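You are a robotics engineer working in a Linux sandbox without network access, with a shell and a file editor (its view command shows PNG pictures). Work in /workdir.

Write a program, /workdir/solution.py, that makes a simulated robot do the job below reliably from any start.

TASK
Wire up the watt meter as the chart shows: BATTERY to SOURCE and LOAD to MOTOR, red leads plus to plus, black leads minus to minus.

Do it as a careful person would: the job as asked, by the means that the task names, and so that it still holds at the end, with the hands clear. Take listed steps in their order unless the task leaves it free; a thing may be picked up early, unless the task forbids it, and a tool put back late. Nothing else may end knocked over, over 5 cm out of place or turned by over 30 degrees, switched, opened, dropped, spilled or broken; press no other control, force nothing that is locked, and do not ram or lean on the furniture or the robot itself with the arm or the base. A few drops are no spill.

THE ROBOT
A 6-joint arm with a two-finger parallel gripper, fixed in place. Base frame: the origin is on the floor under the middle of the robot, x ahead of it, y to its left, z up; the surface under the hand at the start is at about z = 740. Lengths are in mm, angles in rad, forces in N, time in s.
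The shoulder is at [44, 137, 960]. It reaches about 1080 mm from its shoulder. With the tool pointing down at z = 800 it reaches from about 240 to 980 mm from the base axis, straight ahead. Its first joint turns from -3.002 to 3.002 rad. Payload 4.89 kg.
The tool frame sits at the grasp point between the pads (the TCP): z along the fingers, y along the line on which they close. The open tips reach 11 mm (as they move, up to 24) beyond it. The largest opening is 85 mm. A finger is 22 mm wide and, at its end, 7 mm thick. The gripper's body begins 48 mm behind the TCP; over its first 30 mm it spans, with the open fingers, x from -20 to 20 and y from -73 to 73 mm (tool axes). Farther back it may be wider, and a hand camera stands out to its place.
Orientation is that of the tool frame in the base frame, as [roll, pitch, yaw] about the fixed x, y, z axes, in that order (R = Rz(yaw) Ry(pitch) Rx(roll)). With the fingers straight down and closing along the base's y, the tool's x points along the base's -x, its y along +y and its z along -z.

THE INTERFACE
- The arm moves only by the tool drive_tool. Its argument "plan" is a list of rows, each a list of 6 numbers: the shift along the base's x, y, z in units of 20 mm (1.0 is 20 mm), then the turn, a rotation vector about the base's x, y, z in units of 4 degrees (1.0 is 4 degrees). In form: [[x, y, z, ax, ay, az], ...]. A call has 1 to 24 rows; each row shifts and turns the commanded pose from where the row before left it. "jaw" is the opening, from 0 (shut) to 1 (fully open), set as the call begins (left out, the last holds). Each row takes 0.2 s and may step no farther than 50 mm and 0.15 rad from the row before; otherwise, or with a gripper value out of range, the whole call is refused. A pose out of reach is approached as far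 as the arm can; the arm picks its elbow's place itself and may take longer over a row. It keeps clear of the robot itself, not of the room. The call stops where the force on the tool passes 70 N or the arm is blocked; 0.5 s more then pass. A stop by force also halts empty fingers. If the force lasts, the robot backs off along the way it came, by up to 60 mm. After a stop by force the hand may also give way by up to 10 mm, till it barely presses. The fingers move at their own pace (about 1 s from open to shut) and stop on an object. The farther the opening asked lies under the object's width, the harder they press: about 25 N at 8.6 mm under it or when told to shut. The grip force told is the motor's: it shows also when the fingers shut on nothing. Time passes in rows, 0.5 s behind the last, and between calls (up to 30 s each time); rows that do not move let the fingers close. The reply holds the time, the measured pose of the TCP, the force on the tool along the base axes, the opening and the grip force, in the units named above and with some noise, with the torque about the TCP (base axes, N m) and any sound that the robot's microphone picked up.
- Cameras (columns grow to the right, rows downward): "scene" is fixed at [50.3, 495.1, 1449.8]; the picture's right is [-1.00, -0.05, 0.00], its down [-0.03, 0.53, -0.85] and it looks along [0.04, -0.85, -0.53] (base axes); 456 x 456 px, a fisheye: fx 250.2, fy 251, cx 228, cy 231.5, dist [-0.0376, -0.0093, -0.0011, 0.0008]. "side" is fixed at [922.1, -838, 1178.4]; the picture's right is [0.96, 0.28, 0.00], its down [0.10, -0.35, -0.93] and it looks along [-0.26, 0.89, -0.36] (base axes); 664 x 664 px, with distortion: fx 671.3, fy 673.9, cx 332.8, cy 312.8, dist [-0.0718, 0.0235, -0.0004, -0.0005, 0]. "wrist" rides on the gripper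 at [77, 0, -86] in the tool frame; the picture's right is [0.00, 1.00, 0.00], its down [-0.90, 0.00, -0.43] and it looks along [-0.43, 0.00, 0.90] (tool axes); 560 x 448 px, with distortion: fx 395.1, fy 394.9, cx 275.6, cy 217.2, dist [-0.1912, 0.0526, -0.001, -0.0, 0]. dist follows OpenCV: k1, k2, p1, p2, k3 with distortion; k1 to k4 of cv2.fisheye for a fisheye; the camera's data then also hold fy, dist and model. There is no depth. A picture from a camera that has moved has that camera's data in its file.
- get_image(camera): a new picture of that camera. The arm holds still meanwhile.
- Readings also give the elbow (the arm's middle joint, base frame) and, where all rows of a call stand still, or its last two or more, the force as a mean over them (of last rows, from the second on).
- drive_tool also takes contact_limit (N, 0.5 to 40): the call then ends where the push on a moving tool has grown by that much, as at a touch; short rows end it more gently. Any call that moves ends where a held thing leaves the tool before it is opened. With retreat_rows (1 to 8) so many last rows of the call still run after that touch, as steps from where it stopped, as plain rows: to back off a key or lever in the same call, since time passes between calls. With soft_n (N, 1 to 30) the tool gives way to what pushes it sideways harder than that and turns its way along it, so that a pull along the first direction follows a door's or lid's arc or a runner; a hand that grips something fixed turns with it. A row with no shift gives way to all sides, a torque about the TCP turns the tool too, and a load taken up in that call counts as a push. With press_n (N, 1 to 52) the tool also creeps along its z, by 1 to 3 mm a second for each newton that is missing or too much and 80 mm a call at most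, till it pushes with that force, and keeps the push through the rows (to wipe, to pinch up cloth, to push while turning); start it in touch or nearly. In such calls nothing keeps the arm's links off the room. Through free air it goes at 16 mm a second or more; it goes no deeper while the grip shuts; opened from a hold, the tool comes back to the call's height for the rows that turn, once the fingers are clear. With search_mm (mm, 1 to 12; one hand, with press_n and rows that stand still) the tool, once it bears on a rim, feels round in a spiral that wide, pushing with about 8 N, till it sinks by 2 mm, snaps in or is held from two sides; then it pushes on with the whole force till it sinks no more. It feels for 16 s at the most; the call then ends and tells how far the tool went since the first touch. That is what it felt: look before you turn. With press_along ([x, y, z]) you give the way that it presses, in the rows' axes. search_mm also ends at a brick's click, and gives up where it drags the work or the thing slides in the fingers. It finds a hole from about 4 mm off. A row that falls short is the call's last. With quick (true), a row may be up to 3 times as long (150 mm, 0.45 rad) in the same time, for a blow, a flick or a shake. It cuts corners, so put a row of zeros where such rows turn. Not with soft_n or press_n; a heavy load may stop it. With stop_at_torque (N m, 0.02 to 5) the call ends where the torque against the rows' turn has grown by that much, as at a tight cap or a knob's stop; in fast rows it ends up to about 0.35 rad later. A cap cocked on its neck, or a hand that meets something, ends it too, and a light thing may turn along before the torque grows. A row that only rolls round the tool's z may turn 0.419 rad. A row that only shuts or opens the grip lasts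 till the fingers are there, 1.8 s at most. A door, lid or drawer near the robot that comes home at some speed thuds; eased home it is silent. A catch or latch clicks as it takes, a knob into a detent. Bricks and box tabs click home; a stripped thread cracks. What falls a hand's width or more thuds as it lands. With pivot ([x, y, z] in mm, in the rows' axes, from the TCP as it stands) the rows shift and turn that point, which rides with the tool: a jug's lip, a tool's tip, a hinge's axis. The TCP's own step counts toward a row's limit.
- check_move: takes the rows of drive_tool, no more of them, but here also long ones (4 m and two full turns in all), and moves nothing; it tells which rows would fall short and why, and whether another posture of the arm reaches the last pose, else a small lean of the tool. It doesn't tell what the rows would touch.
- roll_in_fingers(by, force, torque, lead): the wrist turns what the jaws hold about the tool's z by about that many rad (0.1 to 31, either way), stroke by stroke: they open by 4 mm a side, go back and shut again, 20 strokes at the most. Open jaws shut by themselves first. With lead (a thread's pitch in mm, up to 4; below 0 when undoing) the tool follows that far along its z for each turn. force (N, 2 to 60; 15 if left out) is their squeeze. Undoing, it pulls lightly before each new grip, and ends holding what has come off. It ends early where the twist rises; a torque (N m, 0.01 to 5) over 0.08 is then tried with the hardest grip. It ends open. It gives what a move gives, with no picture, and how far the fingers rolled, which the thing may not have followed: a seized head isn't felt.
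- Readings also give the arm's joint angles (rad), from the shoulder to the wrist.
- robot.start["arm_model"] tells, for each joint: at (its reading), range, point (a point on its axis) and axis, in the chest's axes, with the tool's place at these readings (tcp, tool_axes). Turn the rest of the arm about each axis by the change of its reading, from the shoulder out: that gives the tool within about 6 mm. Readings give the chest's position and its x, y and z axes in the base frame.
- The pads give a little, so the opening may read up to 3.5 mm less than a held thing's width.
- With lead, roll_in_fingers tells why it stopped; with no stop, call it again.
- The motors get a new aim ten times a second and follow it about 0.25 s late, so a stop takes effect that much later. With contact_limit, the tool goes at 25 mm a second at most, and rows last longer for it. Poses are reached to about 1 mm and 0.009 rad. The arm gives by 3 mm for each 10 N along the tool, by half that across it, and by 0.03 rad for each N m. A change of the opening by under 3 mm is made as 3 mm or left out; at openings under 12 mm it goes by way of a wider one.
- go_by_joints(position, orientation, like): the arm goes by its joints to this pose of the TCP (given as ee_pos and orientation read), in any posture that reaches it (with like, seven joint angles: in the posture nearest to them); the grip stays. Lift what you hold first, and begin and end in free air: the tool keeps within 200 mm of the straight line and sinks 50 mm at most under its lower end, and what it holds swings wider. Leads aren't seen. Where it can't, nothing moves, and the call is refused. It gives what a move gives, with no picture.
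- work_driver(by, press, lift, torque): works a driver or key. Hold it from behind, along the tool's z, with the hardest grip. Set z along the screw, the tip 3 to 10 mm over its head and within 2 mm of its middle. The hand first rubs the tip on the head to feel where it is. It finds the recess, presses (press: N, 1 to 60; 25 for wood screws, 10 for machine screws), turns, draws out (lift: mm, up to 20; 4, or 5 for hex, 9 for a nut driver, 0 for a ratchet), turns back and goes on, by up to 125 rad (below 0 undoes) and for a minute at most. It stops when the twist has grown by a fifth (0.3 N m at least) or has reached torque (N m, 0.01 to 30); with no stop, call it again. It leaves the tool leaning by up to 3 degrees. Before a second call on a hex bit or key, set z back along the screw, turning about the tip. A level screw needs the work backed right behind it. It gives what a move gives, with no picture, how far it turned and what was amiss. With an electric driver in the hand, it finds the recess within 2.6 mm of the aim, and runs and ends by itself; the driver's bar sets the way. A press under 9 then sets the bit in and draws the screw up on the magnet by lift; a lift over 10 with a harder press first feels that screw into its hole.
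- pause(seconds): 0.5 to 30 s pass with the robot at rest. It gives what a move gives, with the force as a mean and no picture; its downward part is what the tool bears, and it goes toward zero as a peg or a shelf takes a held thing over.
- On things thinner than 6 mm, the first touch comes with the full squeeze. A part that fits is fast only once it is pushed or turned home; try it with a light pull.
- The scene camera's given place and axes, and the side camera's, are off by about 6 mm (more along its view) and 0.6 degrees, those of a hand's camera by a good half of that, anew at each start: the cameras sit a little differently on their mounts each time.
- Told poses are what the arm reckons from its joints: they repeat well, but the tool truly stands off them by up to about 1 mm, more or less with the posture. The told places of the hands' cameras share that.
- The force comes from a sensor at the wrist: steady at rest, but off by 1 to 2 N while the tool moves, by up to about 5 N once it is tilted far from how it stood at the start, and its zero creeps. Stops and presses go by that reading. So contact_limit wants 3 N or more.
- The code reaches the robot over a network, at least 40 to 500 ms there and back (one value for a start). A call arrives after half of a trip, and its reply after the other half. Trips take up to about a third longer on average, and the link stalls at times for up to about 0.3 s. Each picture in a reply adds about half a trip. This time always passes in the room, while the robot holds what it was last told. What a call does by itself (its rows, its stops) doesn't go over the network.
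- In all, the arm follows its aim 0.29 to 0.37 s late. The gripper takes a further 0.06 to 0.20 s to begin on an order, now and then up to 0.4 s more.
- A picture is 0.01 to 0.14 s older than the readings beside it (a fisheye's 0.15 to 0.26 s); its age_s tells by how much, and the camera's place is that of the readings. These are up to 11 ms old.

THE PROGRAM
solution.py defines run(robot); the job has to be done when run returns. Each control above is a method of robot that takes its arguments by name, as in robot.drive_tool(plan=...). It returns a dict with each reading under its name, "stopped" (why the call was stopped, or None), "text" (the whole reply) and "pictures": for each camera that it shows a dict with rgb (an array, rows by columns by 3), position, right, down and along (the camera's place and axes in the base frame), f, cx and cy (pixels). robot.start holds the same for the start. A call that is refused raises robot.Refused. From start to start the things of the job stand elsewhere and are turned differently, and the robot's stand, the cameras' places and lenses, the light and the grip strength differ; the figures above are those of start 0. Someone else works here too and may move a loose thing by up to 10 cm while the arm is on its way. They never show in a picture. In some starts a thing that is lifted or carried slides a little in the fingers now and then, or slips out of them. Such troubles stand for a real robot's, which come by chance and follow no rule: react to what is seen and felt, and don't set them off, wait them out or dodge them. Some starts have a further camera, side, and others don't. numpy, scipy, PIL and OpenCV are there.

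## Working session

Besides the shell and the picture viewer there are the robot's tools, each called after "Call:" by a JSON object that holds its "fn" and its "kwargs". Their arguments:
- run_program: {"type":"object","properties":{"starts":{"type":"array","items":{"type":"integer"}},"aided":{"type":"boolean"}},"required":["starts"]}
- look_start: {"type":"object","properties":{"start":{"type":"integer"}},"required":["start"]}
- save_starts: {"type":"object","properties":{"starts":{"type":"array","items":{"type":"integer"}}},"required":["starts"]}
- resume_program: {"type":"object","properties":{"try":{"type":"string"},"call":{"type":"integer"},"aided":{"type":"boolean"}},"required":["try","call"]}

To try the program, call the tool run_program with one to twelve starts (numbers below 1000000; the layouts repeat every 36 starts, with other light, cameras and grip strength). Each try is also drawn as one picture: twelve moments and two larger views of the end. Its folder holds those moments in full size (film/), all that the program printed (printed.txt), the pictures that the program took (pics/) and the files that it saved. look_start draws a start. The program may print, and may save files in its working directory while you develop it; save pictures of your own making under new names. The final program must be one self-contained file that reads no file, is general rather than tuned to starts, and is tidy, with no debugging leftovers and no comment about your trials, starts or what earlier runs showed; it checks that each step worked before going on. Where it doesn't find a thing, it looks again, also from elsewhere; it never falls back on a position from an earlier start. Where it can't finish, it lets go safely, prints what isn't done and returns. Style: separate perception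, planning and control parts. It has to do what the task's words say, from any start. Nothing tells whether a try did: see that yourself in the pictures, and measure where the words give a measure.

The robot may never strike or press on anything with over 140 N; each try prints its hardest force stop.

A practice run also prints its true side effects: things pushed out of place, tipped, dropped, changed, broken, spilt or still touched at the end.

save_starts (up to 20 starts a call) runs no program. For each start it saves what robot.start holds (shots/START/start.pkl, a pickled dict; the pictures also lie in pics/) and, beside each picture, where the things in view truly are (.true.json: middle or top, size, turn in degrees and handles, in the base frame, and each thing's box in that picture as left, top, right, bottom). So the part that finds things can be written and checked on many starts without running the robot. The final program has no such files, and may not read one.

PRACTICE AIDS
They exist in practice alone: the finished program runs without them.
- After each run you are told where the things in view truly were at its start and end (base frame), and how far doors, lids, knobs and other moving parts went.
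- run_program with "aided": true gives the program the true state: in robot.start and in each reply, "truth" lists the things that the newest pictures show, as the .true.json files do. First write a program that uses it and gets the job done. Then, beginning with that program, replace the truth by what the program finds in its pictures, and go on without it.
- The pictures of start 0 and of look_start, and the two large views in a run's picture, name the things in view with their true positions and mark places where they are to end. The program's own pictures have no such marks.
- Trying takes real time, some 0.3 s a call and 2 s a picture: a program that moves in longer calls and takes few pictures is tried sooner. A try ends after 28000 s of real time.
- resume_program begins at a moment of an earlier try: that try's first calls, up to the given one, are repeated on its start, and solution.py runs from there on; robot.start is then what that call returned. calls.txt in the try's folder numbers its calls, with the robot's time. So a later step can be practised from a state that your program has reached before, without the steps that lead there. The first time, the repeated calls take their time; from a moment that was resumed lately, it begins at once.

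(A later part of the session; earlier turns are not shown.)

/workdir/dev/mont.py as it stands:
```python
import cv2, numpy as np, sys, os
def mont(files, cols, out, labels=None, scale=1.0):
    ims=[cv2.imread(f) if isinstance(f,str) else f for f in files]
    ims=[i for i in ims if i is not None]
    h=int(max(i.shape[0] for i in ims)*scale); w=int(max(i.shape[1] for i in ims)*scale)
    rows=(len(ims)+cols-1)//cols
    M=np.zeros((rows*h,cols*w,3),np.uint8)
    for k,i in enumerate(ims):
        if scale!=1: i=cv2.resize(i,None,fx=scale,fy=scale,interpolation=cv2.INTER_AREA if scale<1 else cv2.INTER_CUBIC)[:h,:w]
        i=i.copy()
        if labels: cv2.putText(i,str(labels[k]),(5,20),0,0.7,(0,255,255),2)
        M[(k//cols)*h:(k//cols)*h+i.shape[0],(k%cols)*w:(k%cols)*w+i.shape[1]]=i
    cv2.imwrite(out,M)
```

View /workdir/view/side0.png

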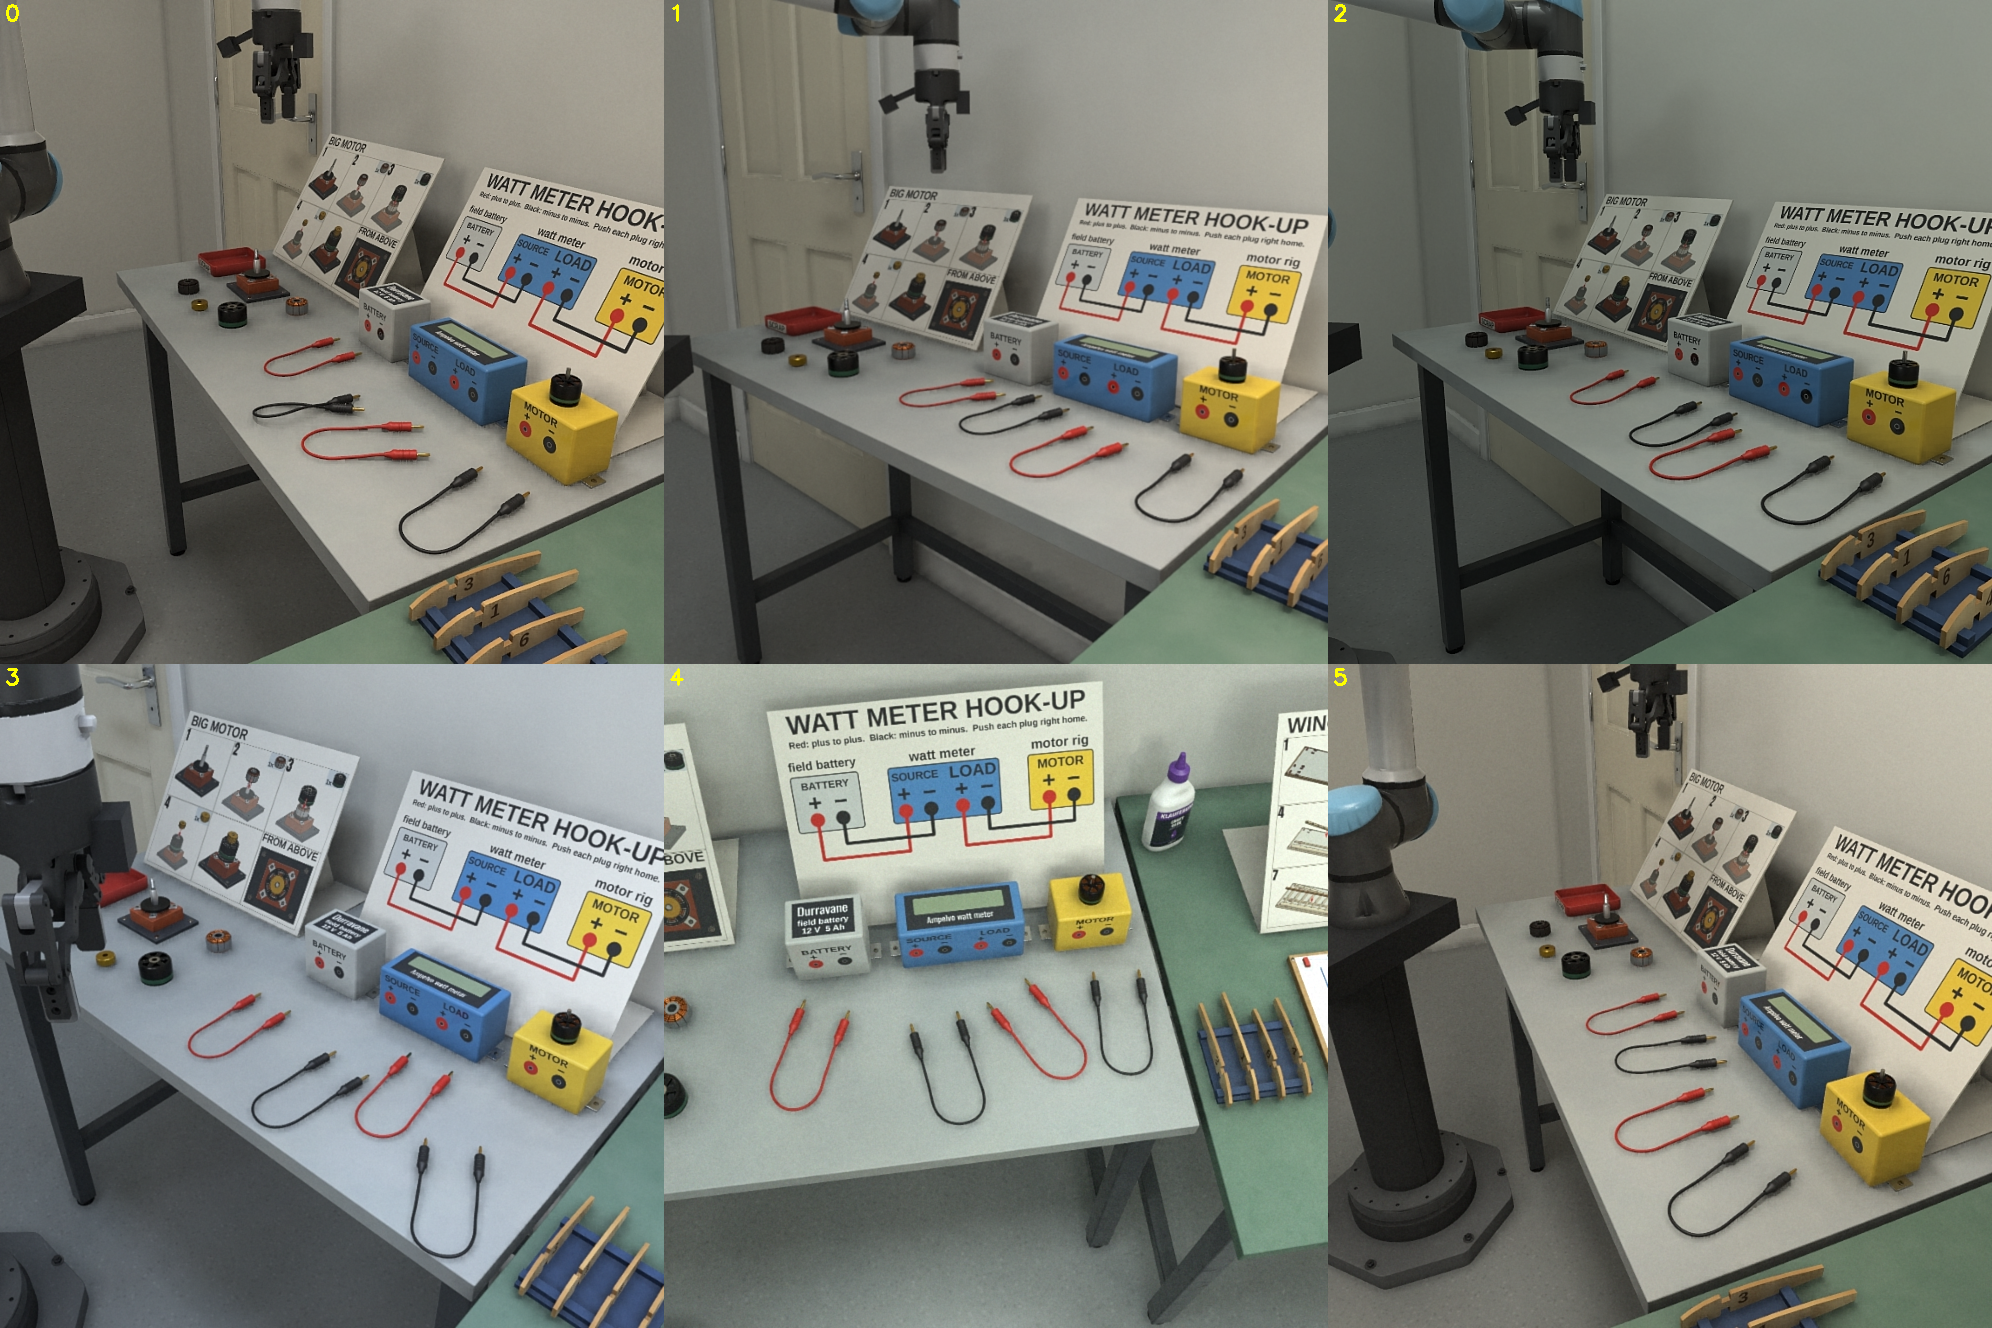

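View /workdir/view/wrist0.png

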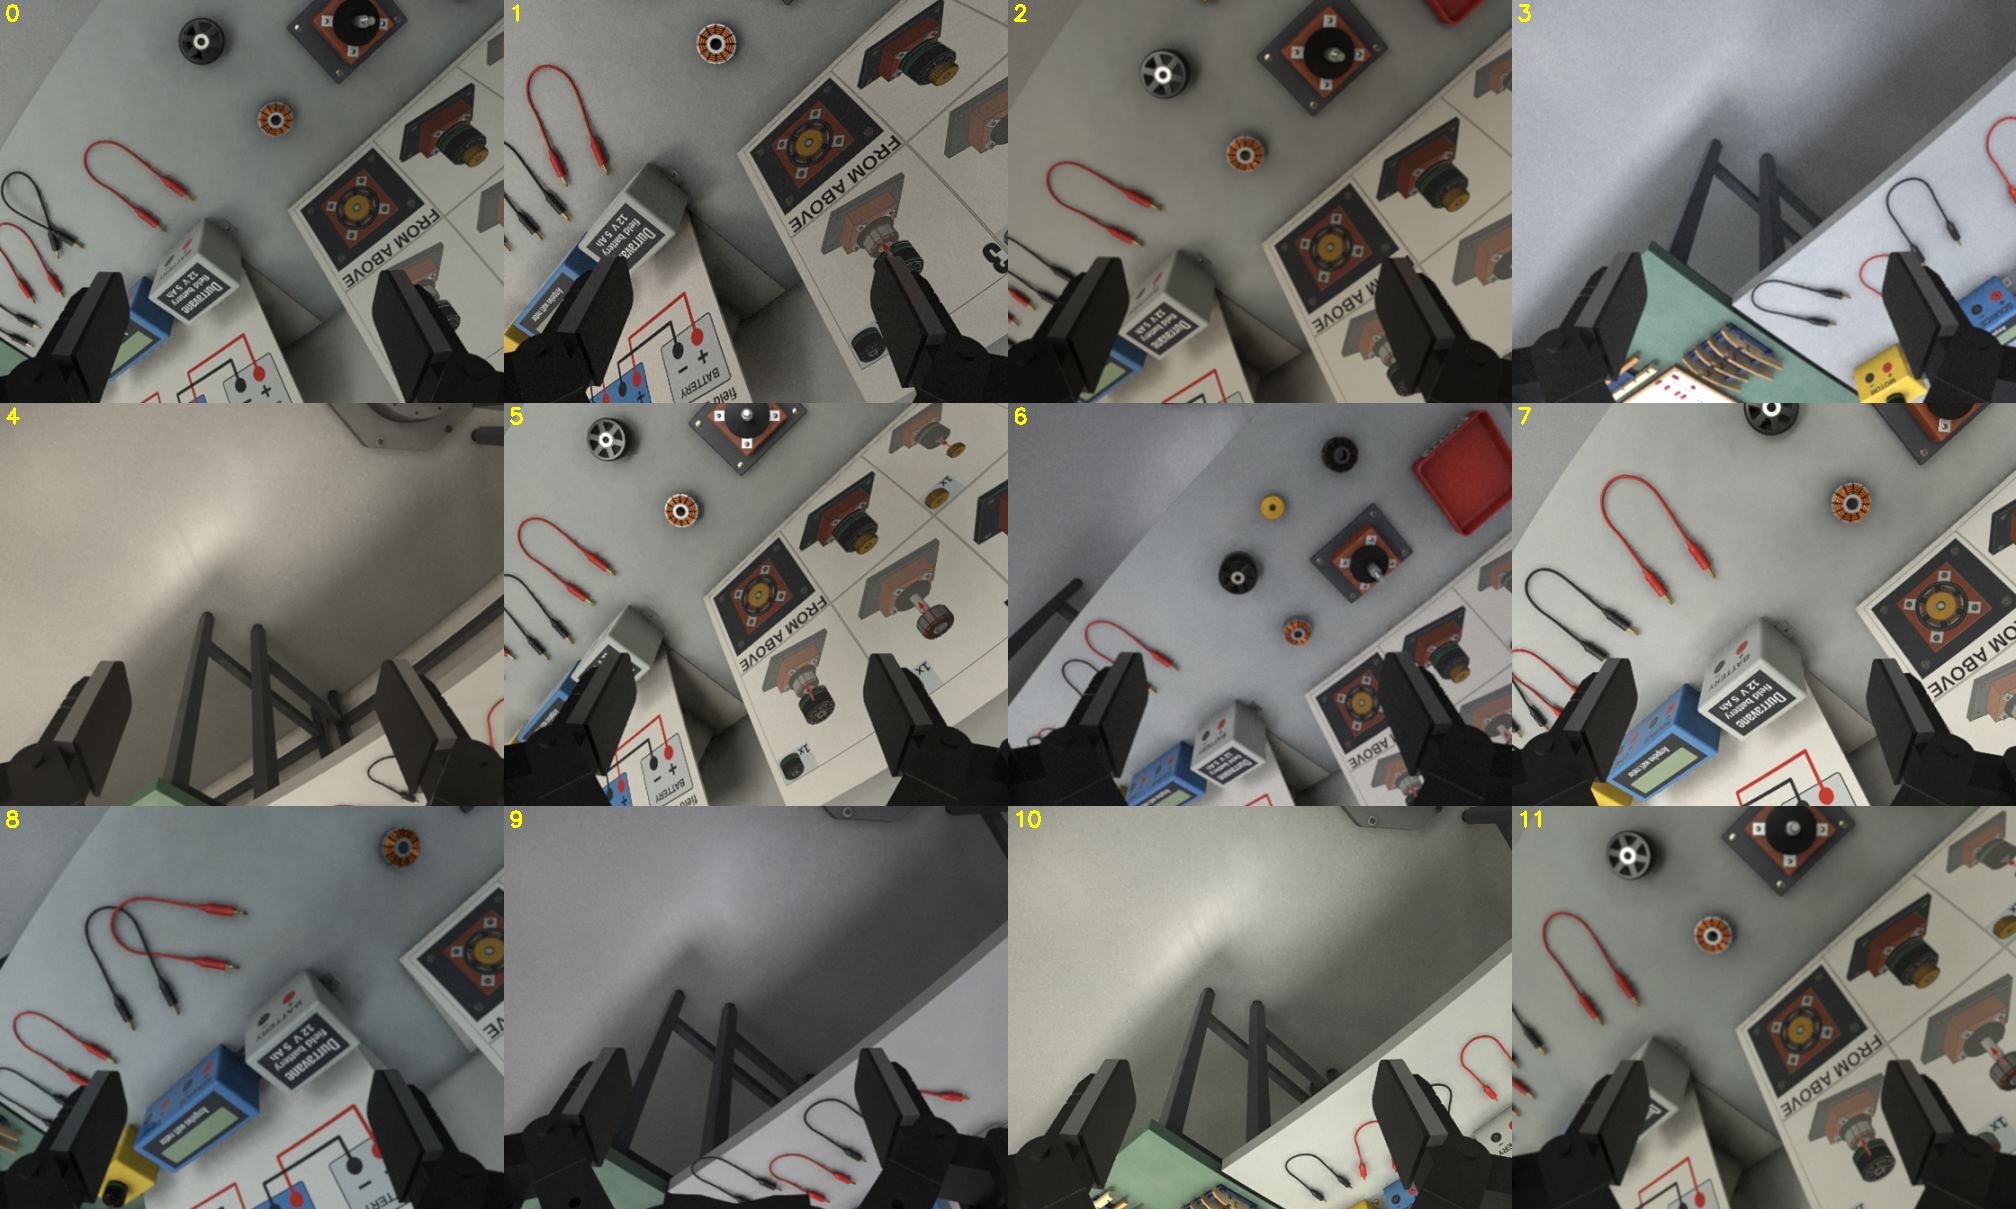

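View /workdir/view/scene0.png

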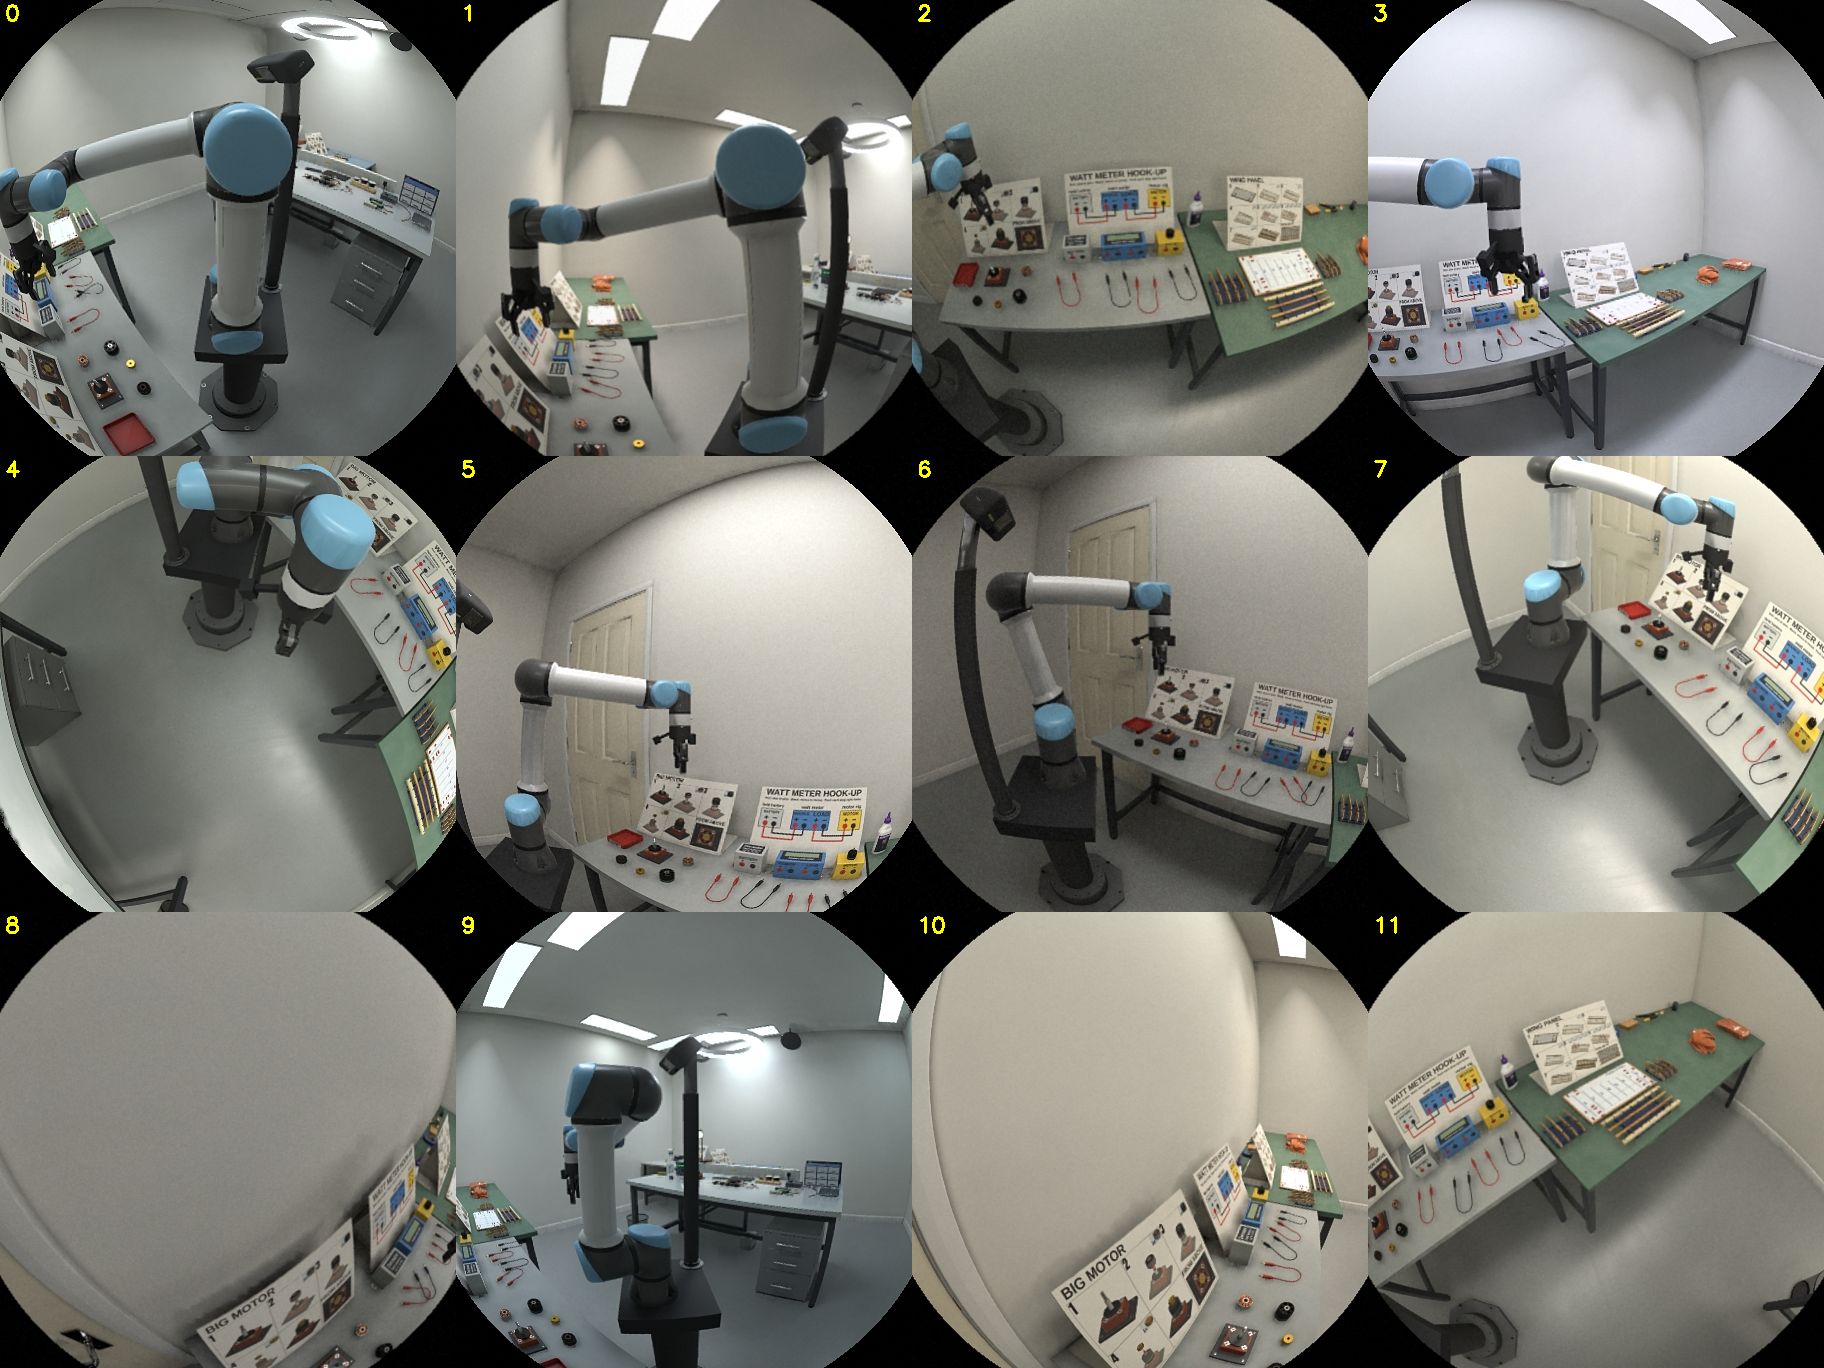

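```bash
cd /workdir; cat > dev/lay.py <<'E'
import json, pickle, numpy as np, cv2, sys
sys.path.insert(0,'dev')
from mont import mont
ims=[]
for i in range(36):
    s=pickle.load(open(f'shots/{i}/start.pkl','rb'))
    T=json.load(open(f'shots/{i}/pics/000_scene.true.json'))['things']
    lf=[t for t in T if t['name']=='leaflet']
    print(i,s['ee_pos'],s['orientation'],s['chest position'],list(s['pictures']),[ (t['centre'],t['yaw']) for t in lf], len([t for t in T if 'plug' in t['name']]), sorted(set(t['name'] for t in T if 'plug' not in t['name'] and 'lead' not in t['name']))[5:], s['pictures']['wrist']['f'], s['pictures']['wrist']['rgb'].shape)
    im=np.full((330,330,3),255,np.uint8)
    P=lambda p:(int(165-p[1]*0.3),int(330-(p[0]-150)*0.3))
    for t in T:
        c=(0,0,255) if 'red' in t['name'] else (0,0,0) if 'black' in t['name'] else (0,160,0)
        if 'plug' in t['name']:
            a=np.radians(t['yaw']+90); d=np.array([np.cos(a),np.sin(a),0])*26
            cv2.line(im,P(np.array(t['centre'])-d),P(np.array(t['centre'])+d),c,3)
        elif 'corners' in t:
            cv2.polylines(im,[np.array([P(p) for p in t['corners']])],True,c,1)
        else: cv2.circle(im,P(t['centre']),4,c,1)
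    cv2.circle(im,P(s['ee_pos']),5,(255,0,0),-1)
    cv2.rectangle(im,(0,0),(329,329),(128,128,128),1)
    cv2.putText(im,str(i),(5,20),0,0.7,(200,0,0),2)
    ims.append(im)
mont(ims,6,'view/lay.png')
E
python3 dev/lay.py
```

```text
0 [526.8, 190.7, 1086.5] [3.141, 0.0, -3.14] [0.0, 0.0, 959.9] ['scene', 'wrist', 'side'] [([586.0, 459.0, 873.0], -45.0)] 8 [] 395.1 (448, 560, 3)
1 [572.3, 225.6, 1062.2] [3.138, 0.002, 3.141] [-0.2, -0.0, 959.9] ['scene', 'wrist', 'side'] [([551.0, 423.0, 873.0], -45.0)] 8 [] 395.1 (448, 560, 3)
2 [524.2, 196.8, 1049.9] [3.142, 0.0, 3.141] [0.2, -0.0, 960.0] ['scene', 'wrist', 'side'] [([621.0, 423.0, 873.0], -45.0)] 8 [] 395.1 (448, 560, 3)
3 [509.0, -356.8, 1079.9] [3.141, 0.0, -3.14] [0.1, 0.0, 960.0] ['scene', 'wrist', 'side'] [] 8 [] 395.1 (448, 560, 3)
4 [278.0, -440.1, 1014.8] [-3.141, 0.0, 3.141] [-0.0, -0.1, 960.0] ['scene', 'wrist', 'side'] [] 8 [] 395.1 (448, 560, 3)
5 [566.3, 202.9, 1100.8] [-3.142, 0.0, 3.14] [-0.1, 0.2, 959.8] ['scene', 'wrist', 'side'] [([621.0, 353.0, 873.0], -45.0)] 8 [] 395.1 (448, 560, 3)
6 [395.2, 201.5, 1092.3] [3.142, 0.002, 3.141] [-0.1, -0.1, 960.2] ['scene', 'wrist', 'side'] [] 8 [] 395.1 (448, 560, 3)
7 [557.5, 57.3, 1024.4] [3.141, 0.0, 3.141] [-0.0, 0.1, 959.9] ['scene', 'wrist', 'side'] [([586.0, 388.0, 873.0], -45.0)] 8 [] 395.1 (448, 560, 3)
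8 [614.7, -3.8, 1044.5] [3.141, 0.0, -3.141] [0.1, 0.1, 959.9] ['scene', 'wrist', 'side'] [] 8 [] 395.1 (448, 560, 3)
9 [362.8, -334.2, 1018.5] [-3.14, 0.0, 3.142] [0.1, -0.1, 959.9] ['scene', 'wrist', 'side'] [] 8 [] 395.1 (448, 560, 3)
10 [350.1, -411.5, 1087.7] [3.14, 0.0, 3.14] [-0.2, -0.0, 960.0] ['scene', 'wrist', 'side'] [] 8 [] 395.1 (448, 560, 3)
11 [520.5, 207.3, 1048.5] [3.141, 0.0, -3.142] [-0.0, 0.1, 960.0] ['scene', 'wrist', 'side'] [([586.0, 388.0, 873.0], -45.0)] 8 [] 395.1 (448, 560, 3)
12 [216.6, -476.5, 1080.9] [-3.141, 0.0, -3.139] [0.2, 0.1, 960.0] ['scene', 'wrist', 'side'] [] 8 [] 395.1 (448, 560, 3)
13 [501.1, 86.5, 1097.9] [3.142, 0.001, 3.138] [-0.1, 0.0, 960.1] ['scene', 'wrist', 'side'] [([586.0, 388.0, 873.0], -45.0)] 8 [] 395.1 (448, 560, 3)
14 [567.8, -282.1, 1102.2] [-3.141, 0.0, -3.142] [0.1, 0.1, 959.8] ['scene', 'wrist', 'side'] [] 8 [] 395.1 (448, 560, 3)
15 [601.6, -155.5, 1104.3] [-3.141, 0.0, -3.142] [0.1, 0.0, 959.9] ['scene', 'wrist', 'side'] [([639.0, -90.0, 873.0], -90.0)] 8 [] 395.1 (448, 560, 3)
16 [535.3, 285.6, 1013.6] [3.142, 0.0, 3.14] [0.1, -0.1, 959.9] ['scene', 'wrist', 'side'] [] 8 [] 395.1 (448, 560, 3)
17 [580.8, 98.7, 1081.8] [-3.141, 0.0, -3.142] [-0.0, 0.1, 960.0] ['scene', 'wrist', 'side'] [([586.0, 459.0, 873.0], -45.0)] 8 [] 395.1 (448, 560, 3)
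18 [491.6, -301.8, 1069.1] [3.142, 0.0, -3.142] [-0.0, -0.1, 959.9] ['scene', 'wrist', 'side'] [] 8 [] 395.1 (448, 560, 3)
19 [453.7, 210.7, 1047.3] [3.141, 0.0, 3.142] [-0.0, 0.1, 960.1] ['scene', 'wrist', 'side'] [([621.0, 353.0, 873.0], -45.0)] 8 [] 395.1 (448, 560, 3)
20 [493.7, 276.4, 1071.5] [3.142, 0.002, -3.141] [0.1, 0.1, 960.0] ['scene', 'wrist', 'side'] [([621.0, 423.0, 873.0], -45.0)] 8 [] 395.1 (448, 560, 3)
21 [374.1, 304.2, 1056.0] [3.141, -0.002, 3.141] [0.0, 0.0, 960.0] ['scene', 'wrist', 'side'] [] 8 [] 395.1 (448, 560, 3)
22 [469.3, 136.2, 1108.9] [-3.141, 0.0, 3.142] [-0.2, -0.1, 959.9] ['scene', 'wrist', 'side'] [] 8 [] 395.1 (448, 560, 3)
23 [398.7, -232.2, 1024.0] [3.142, 0.0, 3.142] [-0.1, 0.0, 960.1] ['scene', 'wrist', 'side'] [] 8 [] 395.1 (448, 560, 3)
24 [183.0, 396.8, 1073.0] [-3.141, 0.0, -3.14] [0.0, -0.0, 960.0] ['scene', 'wrist', 'side'] [([40.0, 639.0, 873.0], 0.0)] 8 [] 395.1 (448, 560, 3)
25 [445.1, -38.7, 1034.2] [-3.14, 0.002, 3.142] [0.1, -0.1, 960.0] ['scene', 'wrist', 'side'] [] 8 [] 395.1 (448, 560, 3)
26 [584.8, 75.9, 1051.1] [-3.141, -0.002, 3.141] [-0.1, -0.2, 960.2] ['scene', 'wrist', 'side'] [] 8 [] 395.1 (448, 560, 3)
27 [466.0, -381.5, 1094.8] [-3.142, 0.0, -3.141] [-0.0, 0.2, 960.0] ['scene', 'wrist', 'side'] [] 8 [] 395.1 (448, 560, 3)
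28 [402.6, 182.4, 1068.3] [3.142, 0.002, -3.14] [0.1, 0.1, 960.0] ['scene', 'wrist', 'side'] [([621.0, 353.0, 873.0], -45.0)] 8 [] 395.1 (448, 560, 3)
29 [307.5, -342.5, 1102.4] [-3.141, 0.002, 3.141] [-0.1, 0.0, 960.1] ['scene', 'wrist', 'side'] [] 8 [] 395.1 (448, 560, 3)
30 [581.1, -68.1, 1070.1] [3.142, 0.0, -3.142] [0.1, -0.1, 960.1] ['scene', 'wrist', 'side'] [] 8 [] 395.1 (448, 560, 3)
31 [341.6, 308.6, 1023.8] [3.141, 0.0, 3.139] [-0.1, -0.0, 959.9] ['scene', 'wrist', 'side'] [] 8 [] 395.1 (448, 560, 3)
32 [295.0, -432.2, 1086.9] [-3.141, 0.0, -3.141] [0.1, 0.2, 960.1] ['scene', 'wrist', 'side'] [] 8 [] 395.1 (448, 560, 3)
33 [162.5, 448.6, 1090.5] [-3.142, 0.0, -3.141] [-0.1, -0.1, 960.0] ['scene', 'wrist', 'side'] [([40.0, 639.0, 873.0], 0.0)] 8 [] 395.1 (448, 560, 3)
34 [539.5, 152.1, 1069.2] [3.138, 0.0, 3.142] [-0.2, 0.3, 960.1] ['scene', 'wrist', 'side'] [([515.0, 459.0, 873.0], -45.0)] 8 [] 395.1 (448, 560, 3)
35 [426.1, 198.1, 1066.0] [3.141, 0.0, -3.141] [-0.0, -0.1, 959.8] ['scene', 'wrist', 'side'] [] 8 [] 395.1 (448, 560, 3)
```

View /workdir/view/lay.png

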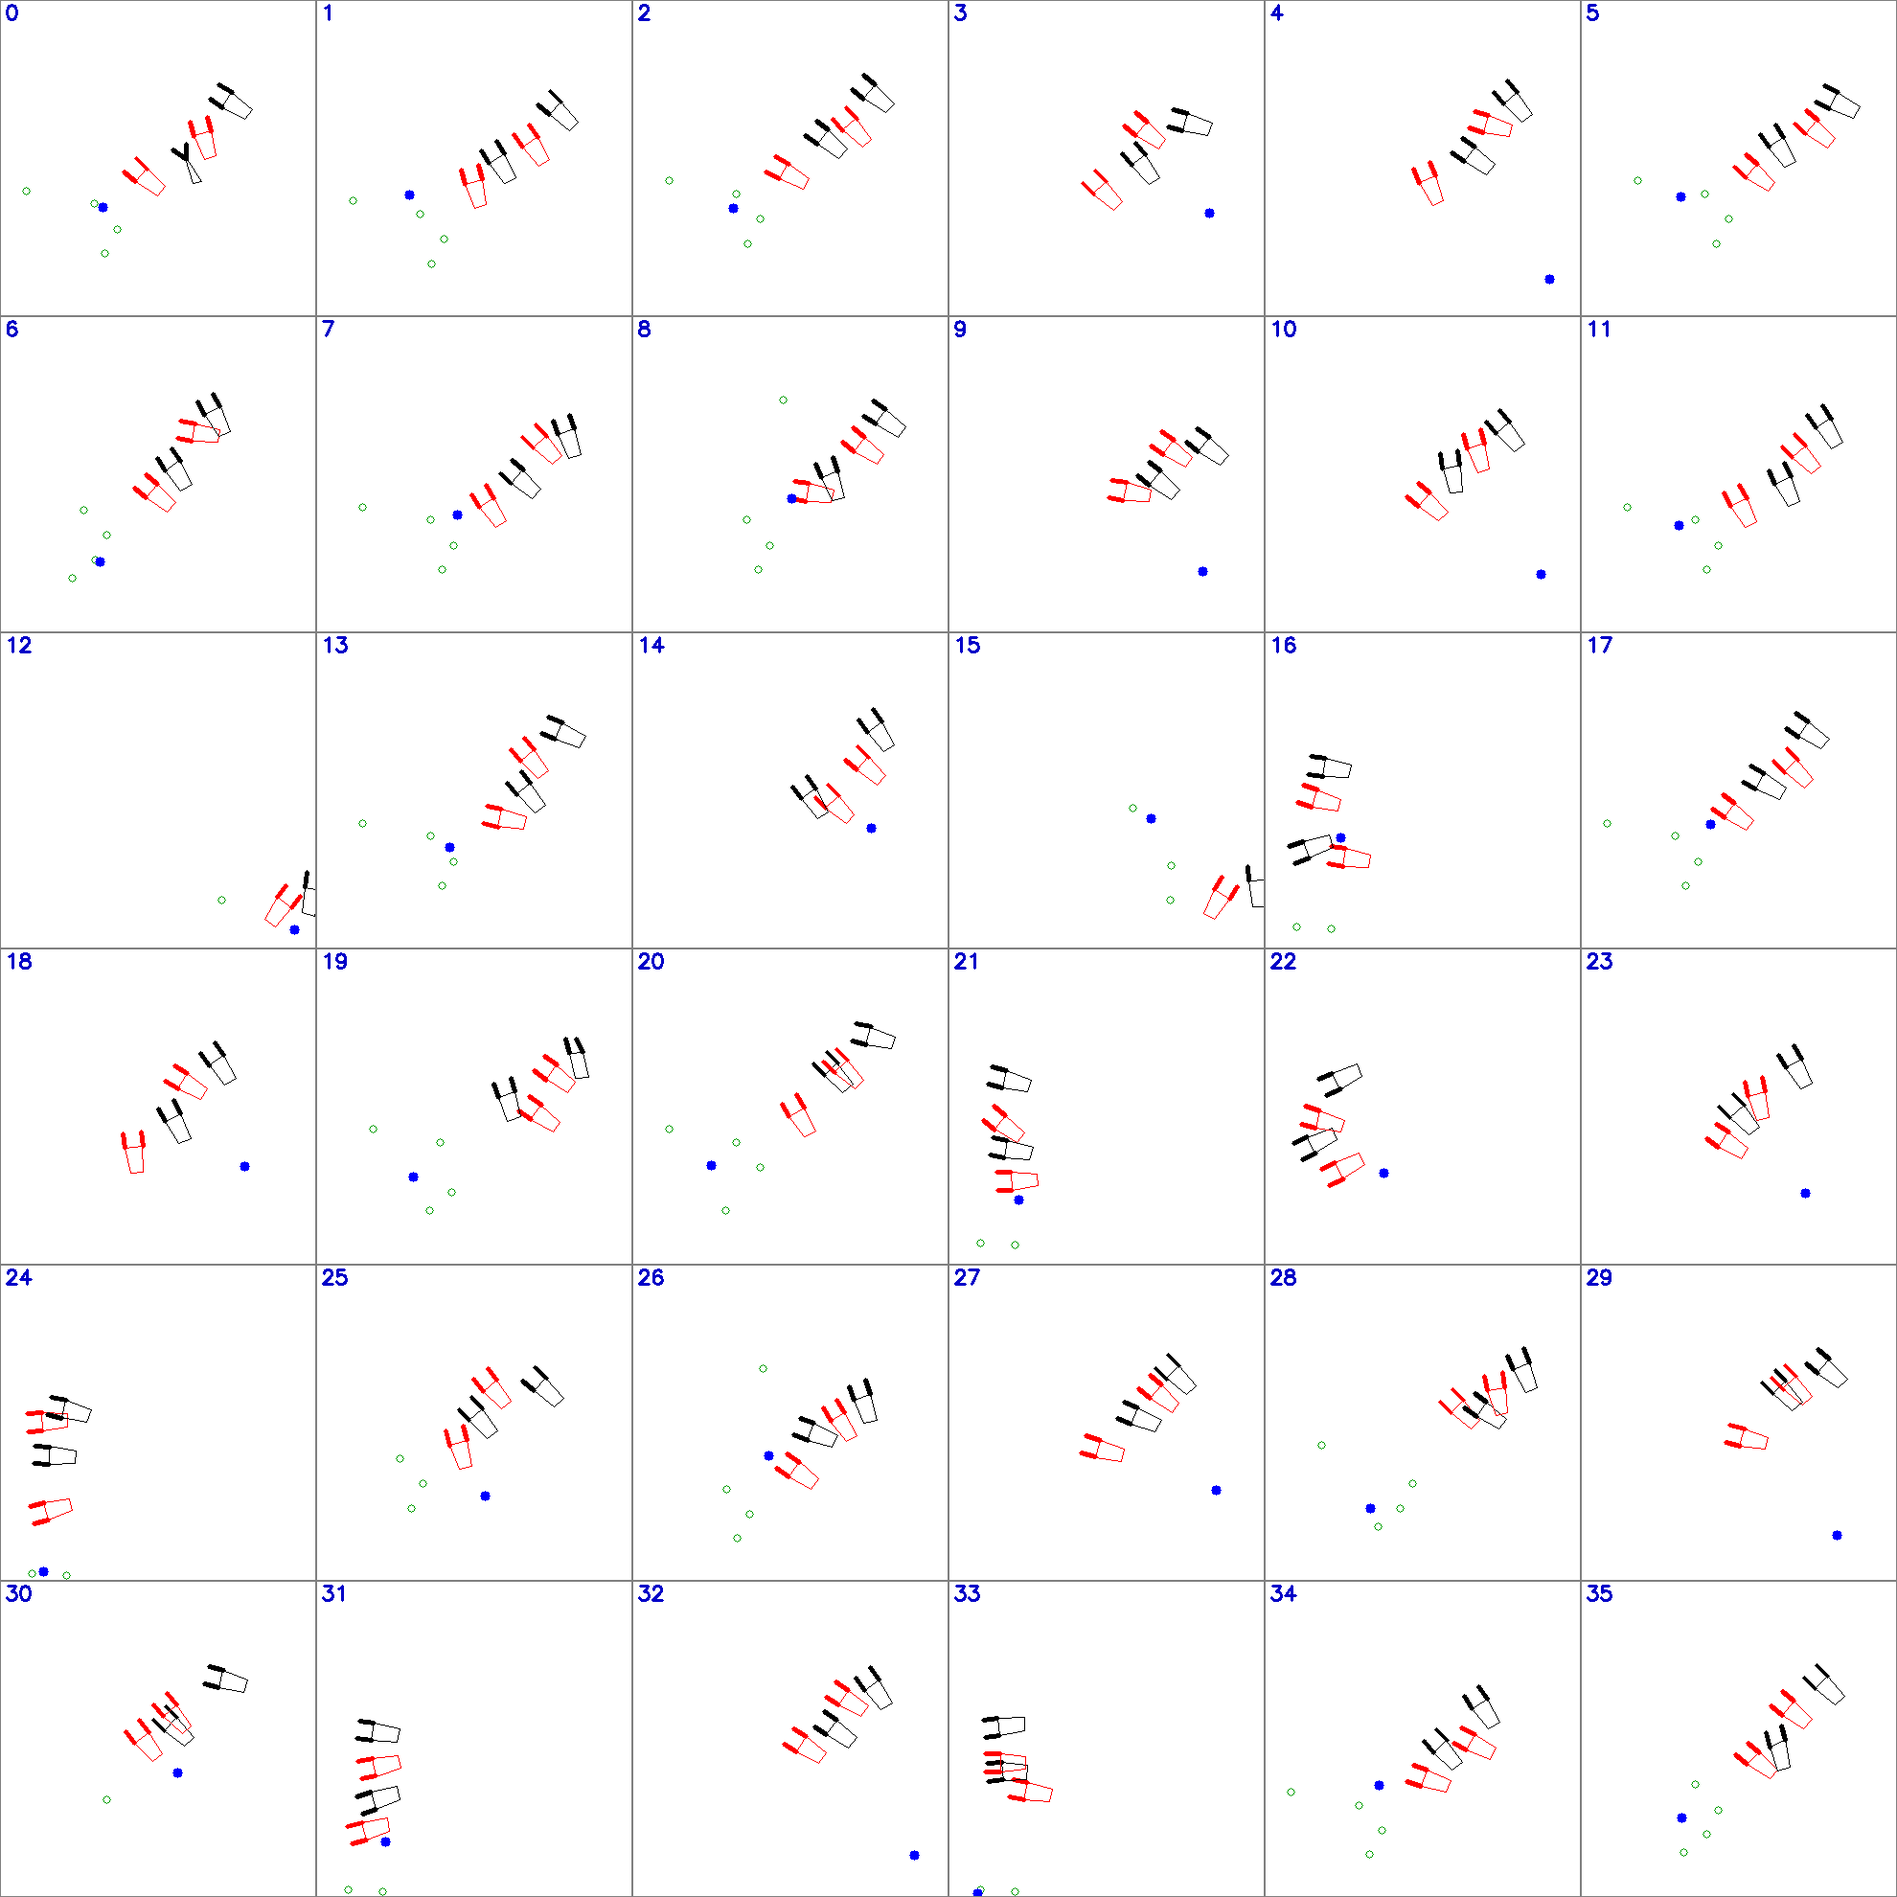

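```bash
cd /workdir; cat > dev/geo.py <<'E'
import numpy as np, cv2
def project(cam,P):
    P=np.atleast_2d(np.asarray(P,float))-np.array(cam['position'])
    R=np.array([cam['right'],cam['down'],cam['along']],float)
    Q=P@R.T
    d=np.array(cam['dist'],float)
    if cam['model']=='fisheye':
        r=np.hypot(Q[:,0],Q[:,1])+1e-9; th=np.arctan2(r,Q[:,2])
        td=th*(1+d[0]*th**2+d[1]*th**4+d[2]*th**6+d[3]*th**8)
        x=Q[:,0]/r*td; y=Q[:,1]/r*td
    else:
        a=Q[:,0]/Q[:,2]; b=Q[:,1]/Q[:,2]; r2=a*a+b*b
        k=1+d[0]*r2+d[1]*r2**2+d[4]*r2**3
        x=a*k+2*d[2]*a*b+d[3]*(r2+2*a*a); y=b*k+d[2]*(r2+2*b*b)+2*d[3]*a*b
    return np.stack([cam['f']*x+cam['cx'],cam['fy']*y+cam['cy']],1)
E
python3 -c "
import sys,json,pickle; sys.path.insert(0,'dev')
from mont import *
from geo import *
def crop(i):
    s=pickle.load(open(f'shots/{i}/start.pkl','rb'))
    T=json.load(open(f'shots/{i}/pics/000_scene.true.json'))['things']
    c=s['pictures']['side']
    P=np.array([t['centre'] for t in T if 'plug' in t['name']])
    u=project(c,P).mean(0).astype(int)
    im=cv2.copyMakeBorder(c['rgb'][...,::-1].copy(),300,300,300,300,0)
    return im[300+u[1]-150:300+u[1]+110,300+u[0]-200:300+u[0]+200]
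for b in range(2):
    r=list(range(6+b*15,21+b*15))
    mont([crop(i) for i in r],4,f'view/side{b}.png',r,1.2)
"
```

```text
(no output)
```

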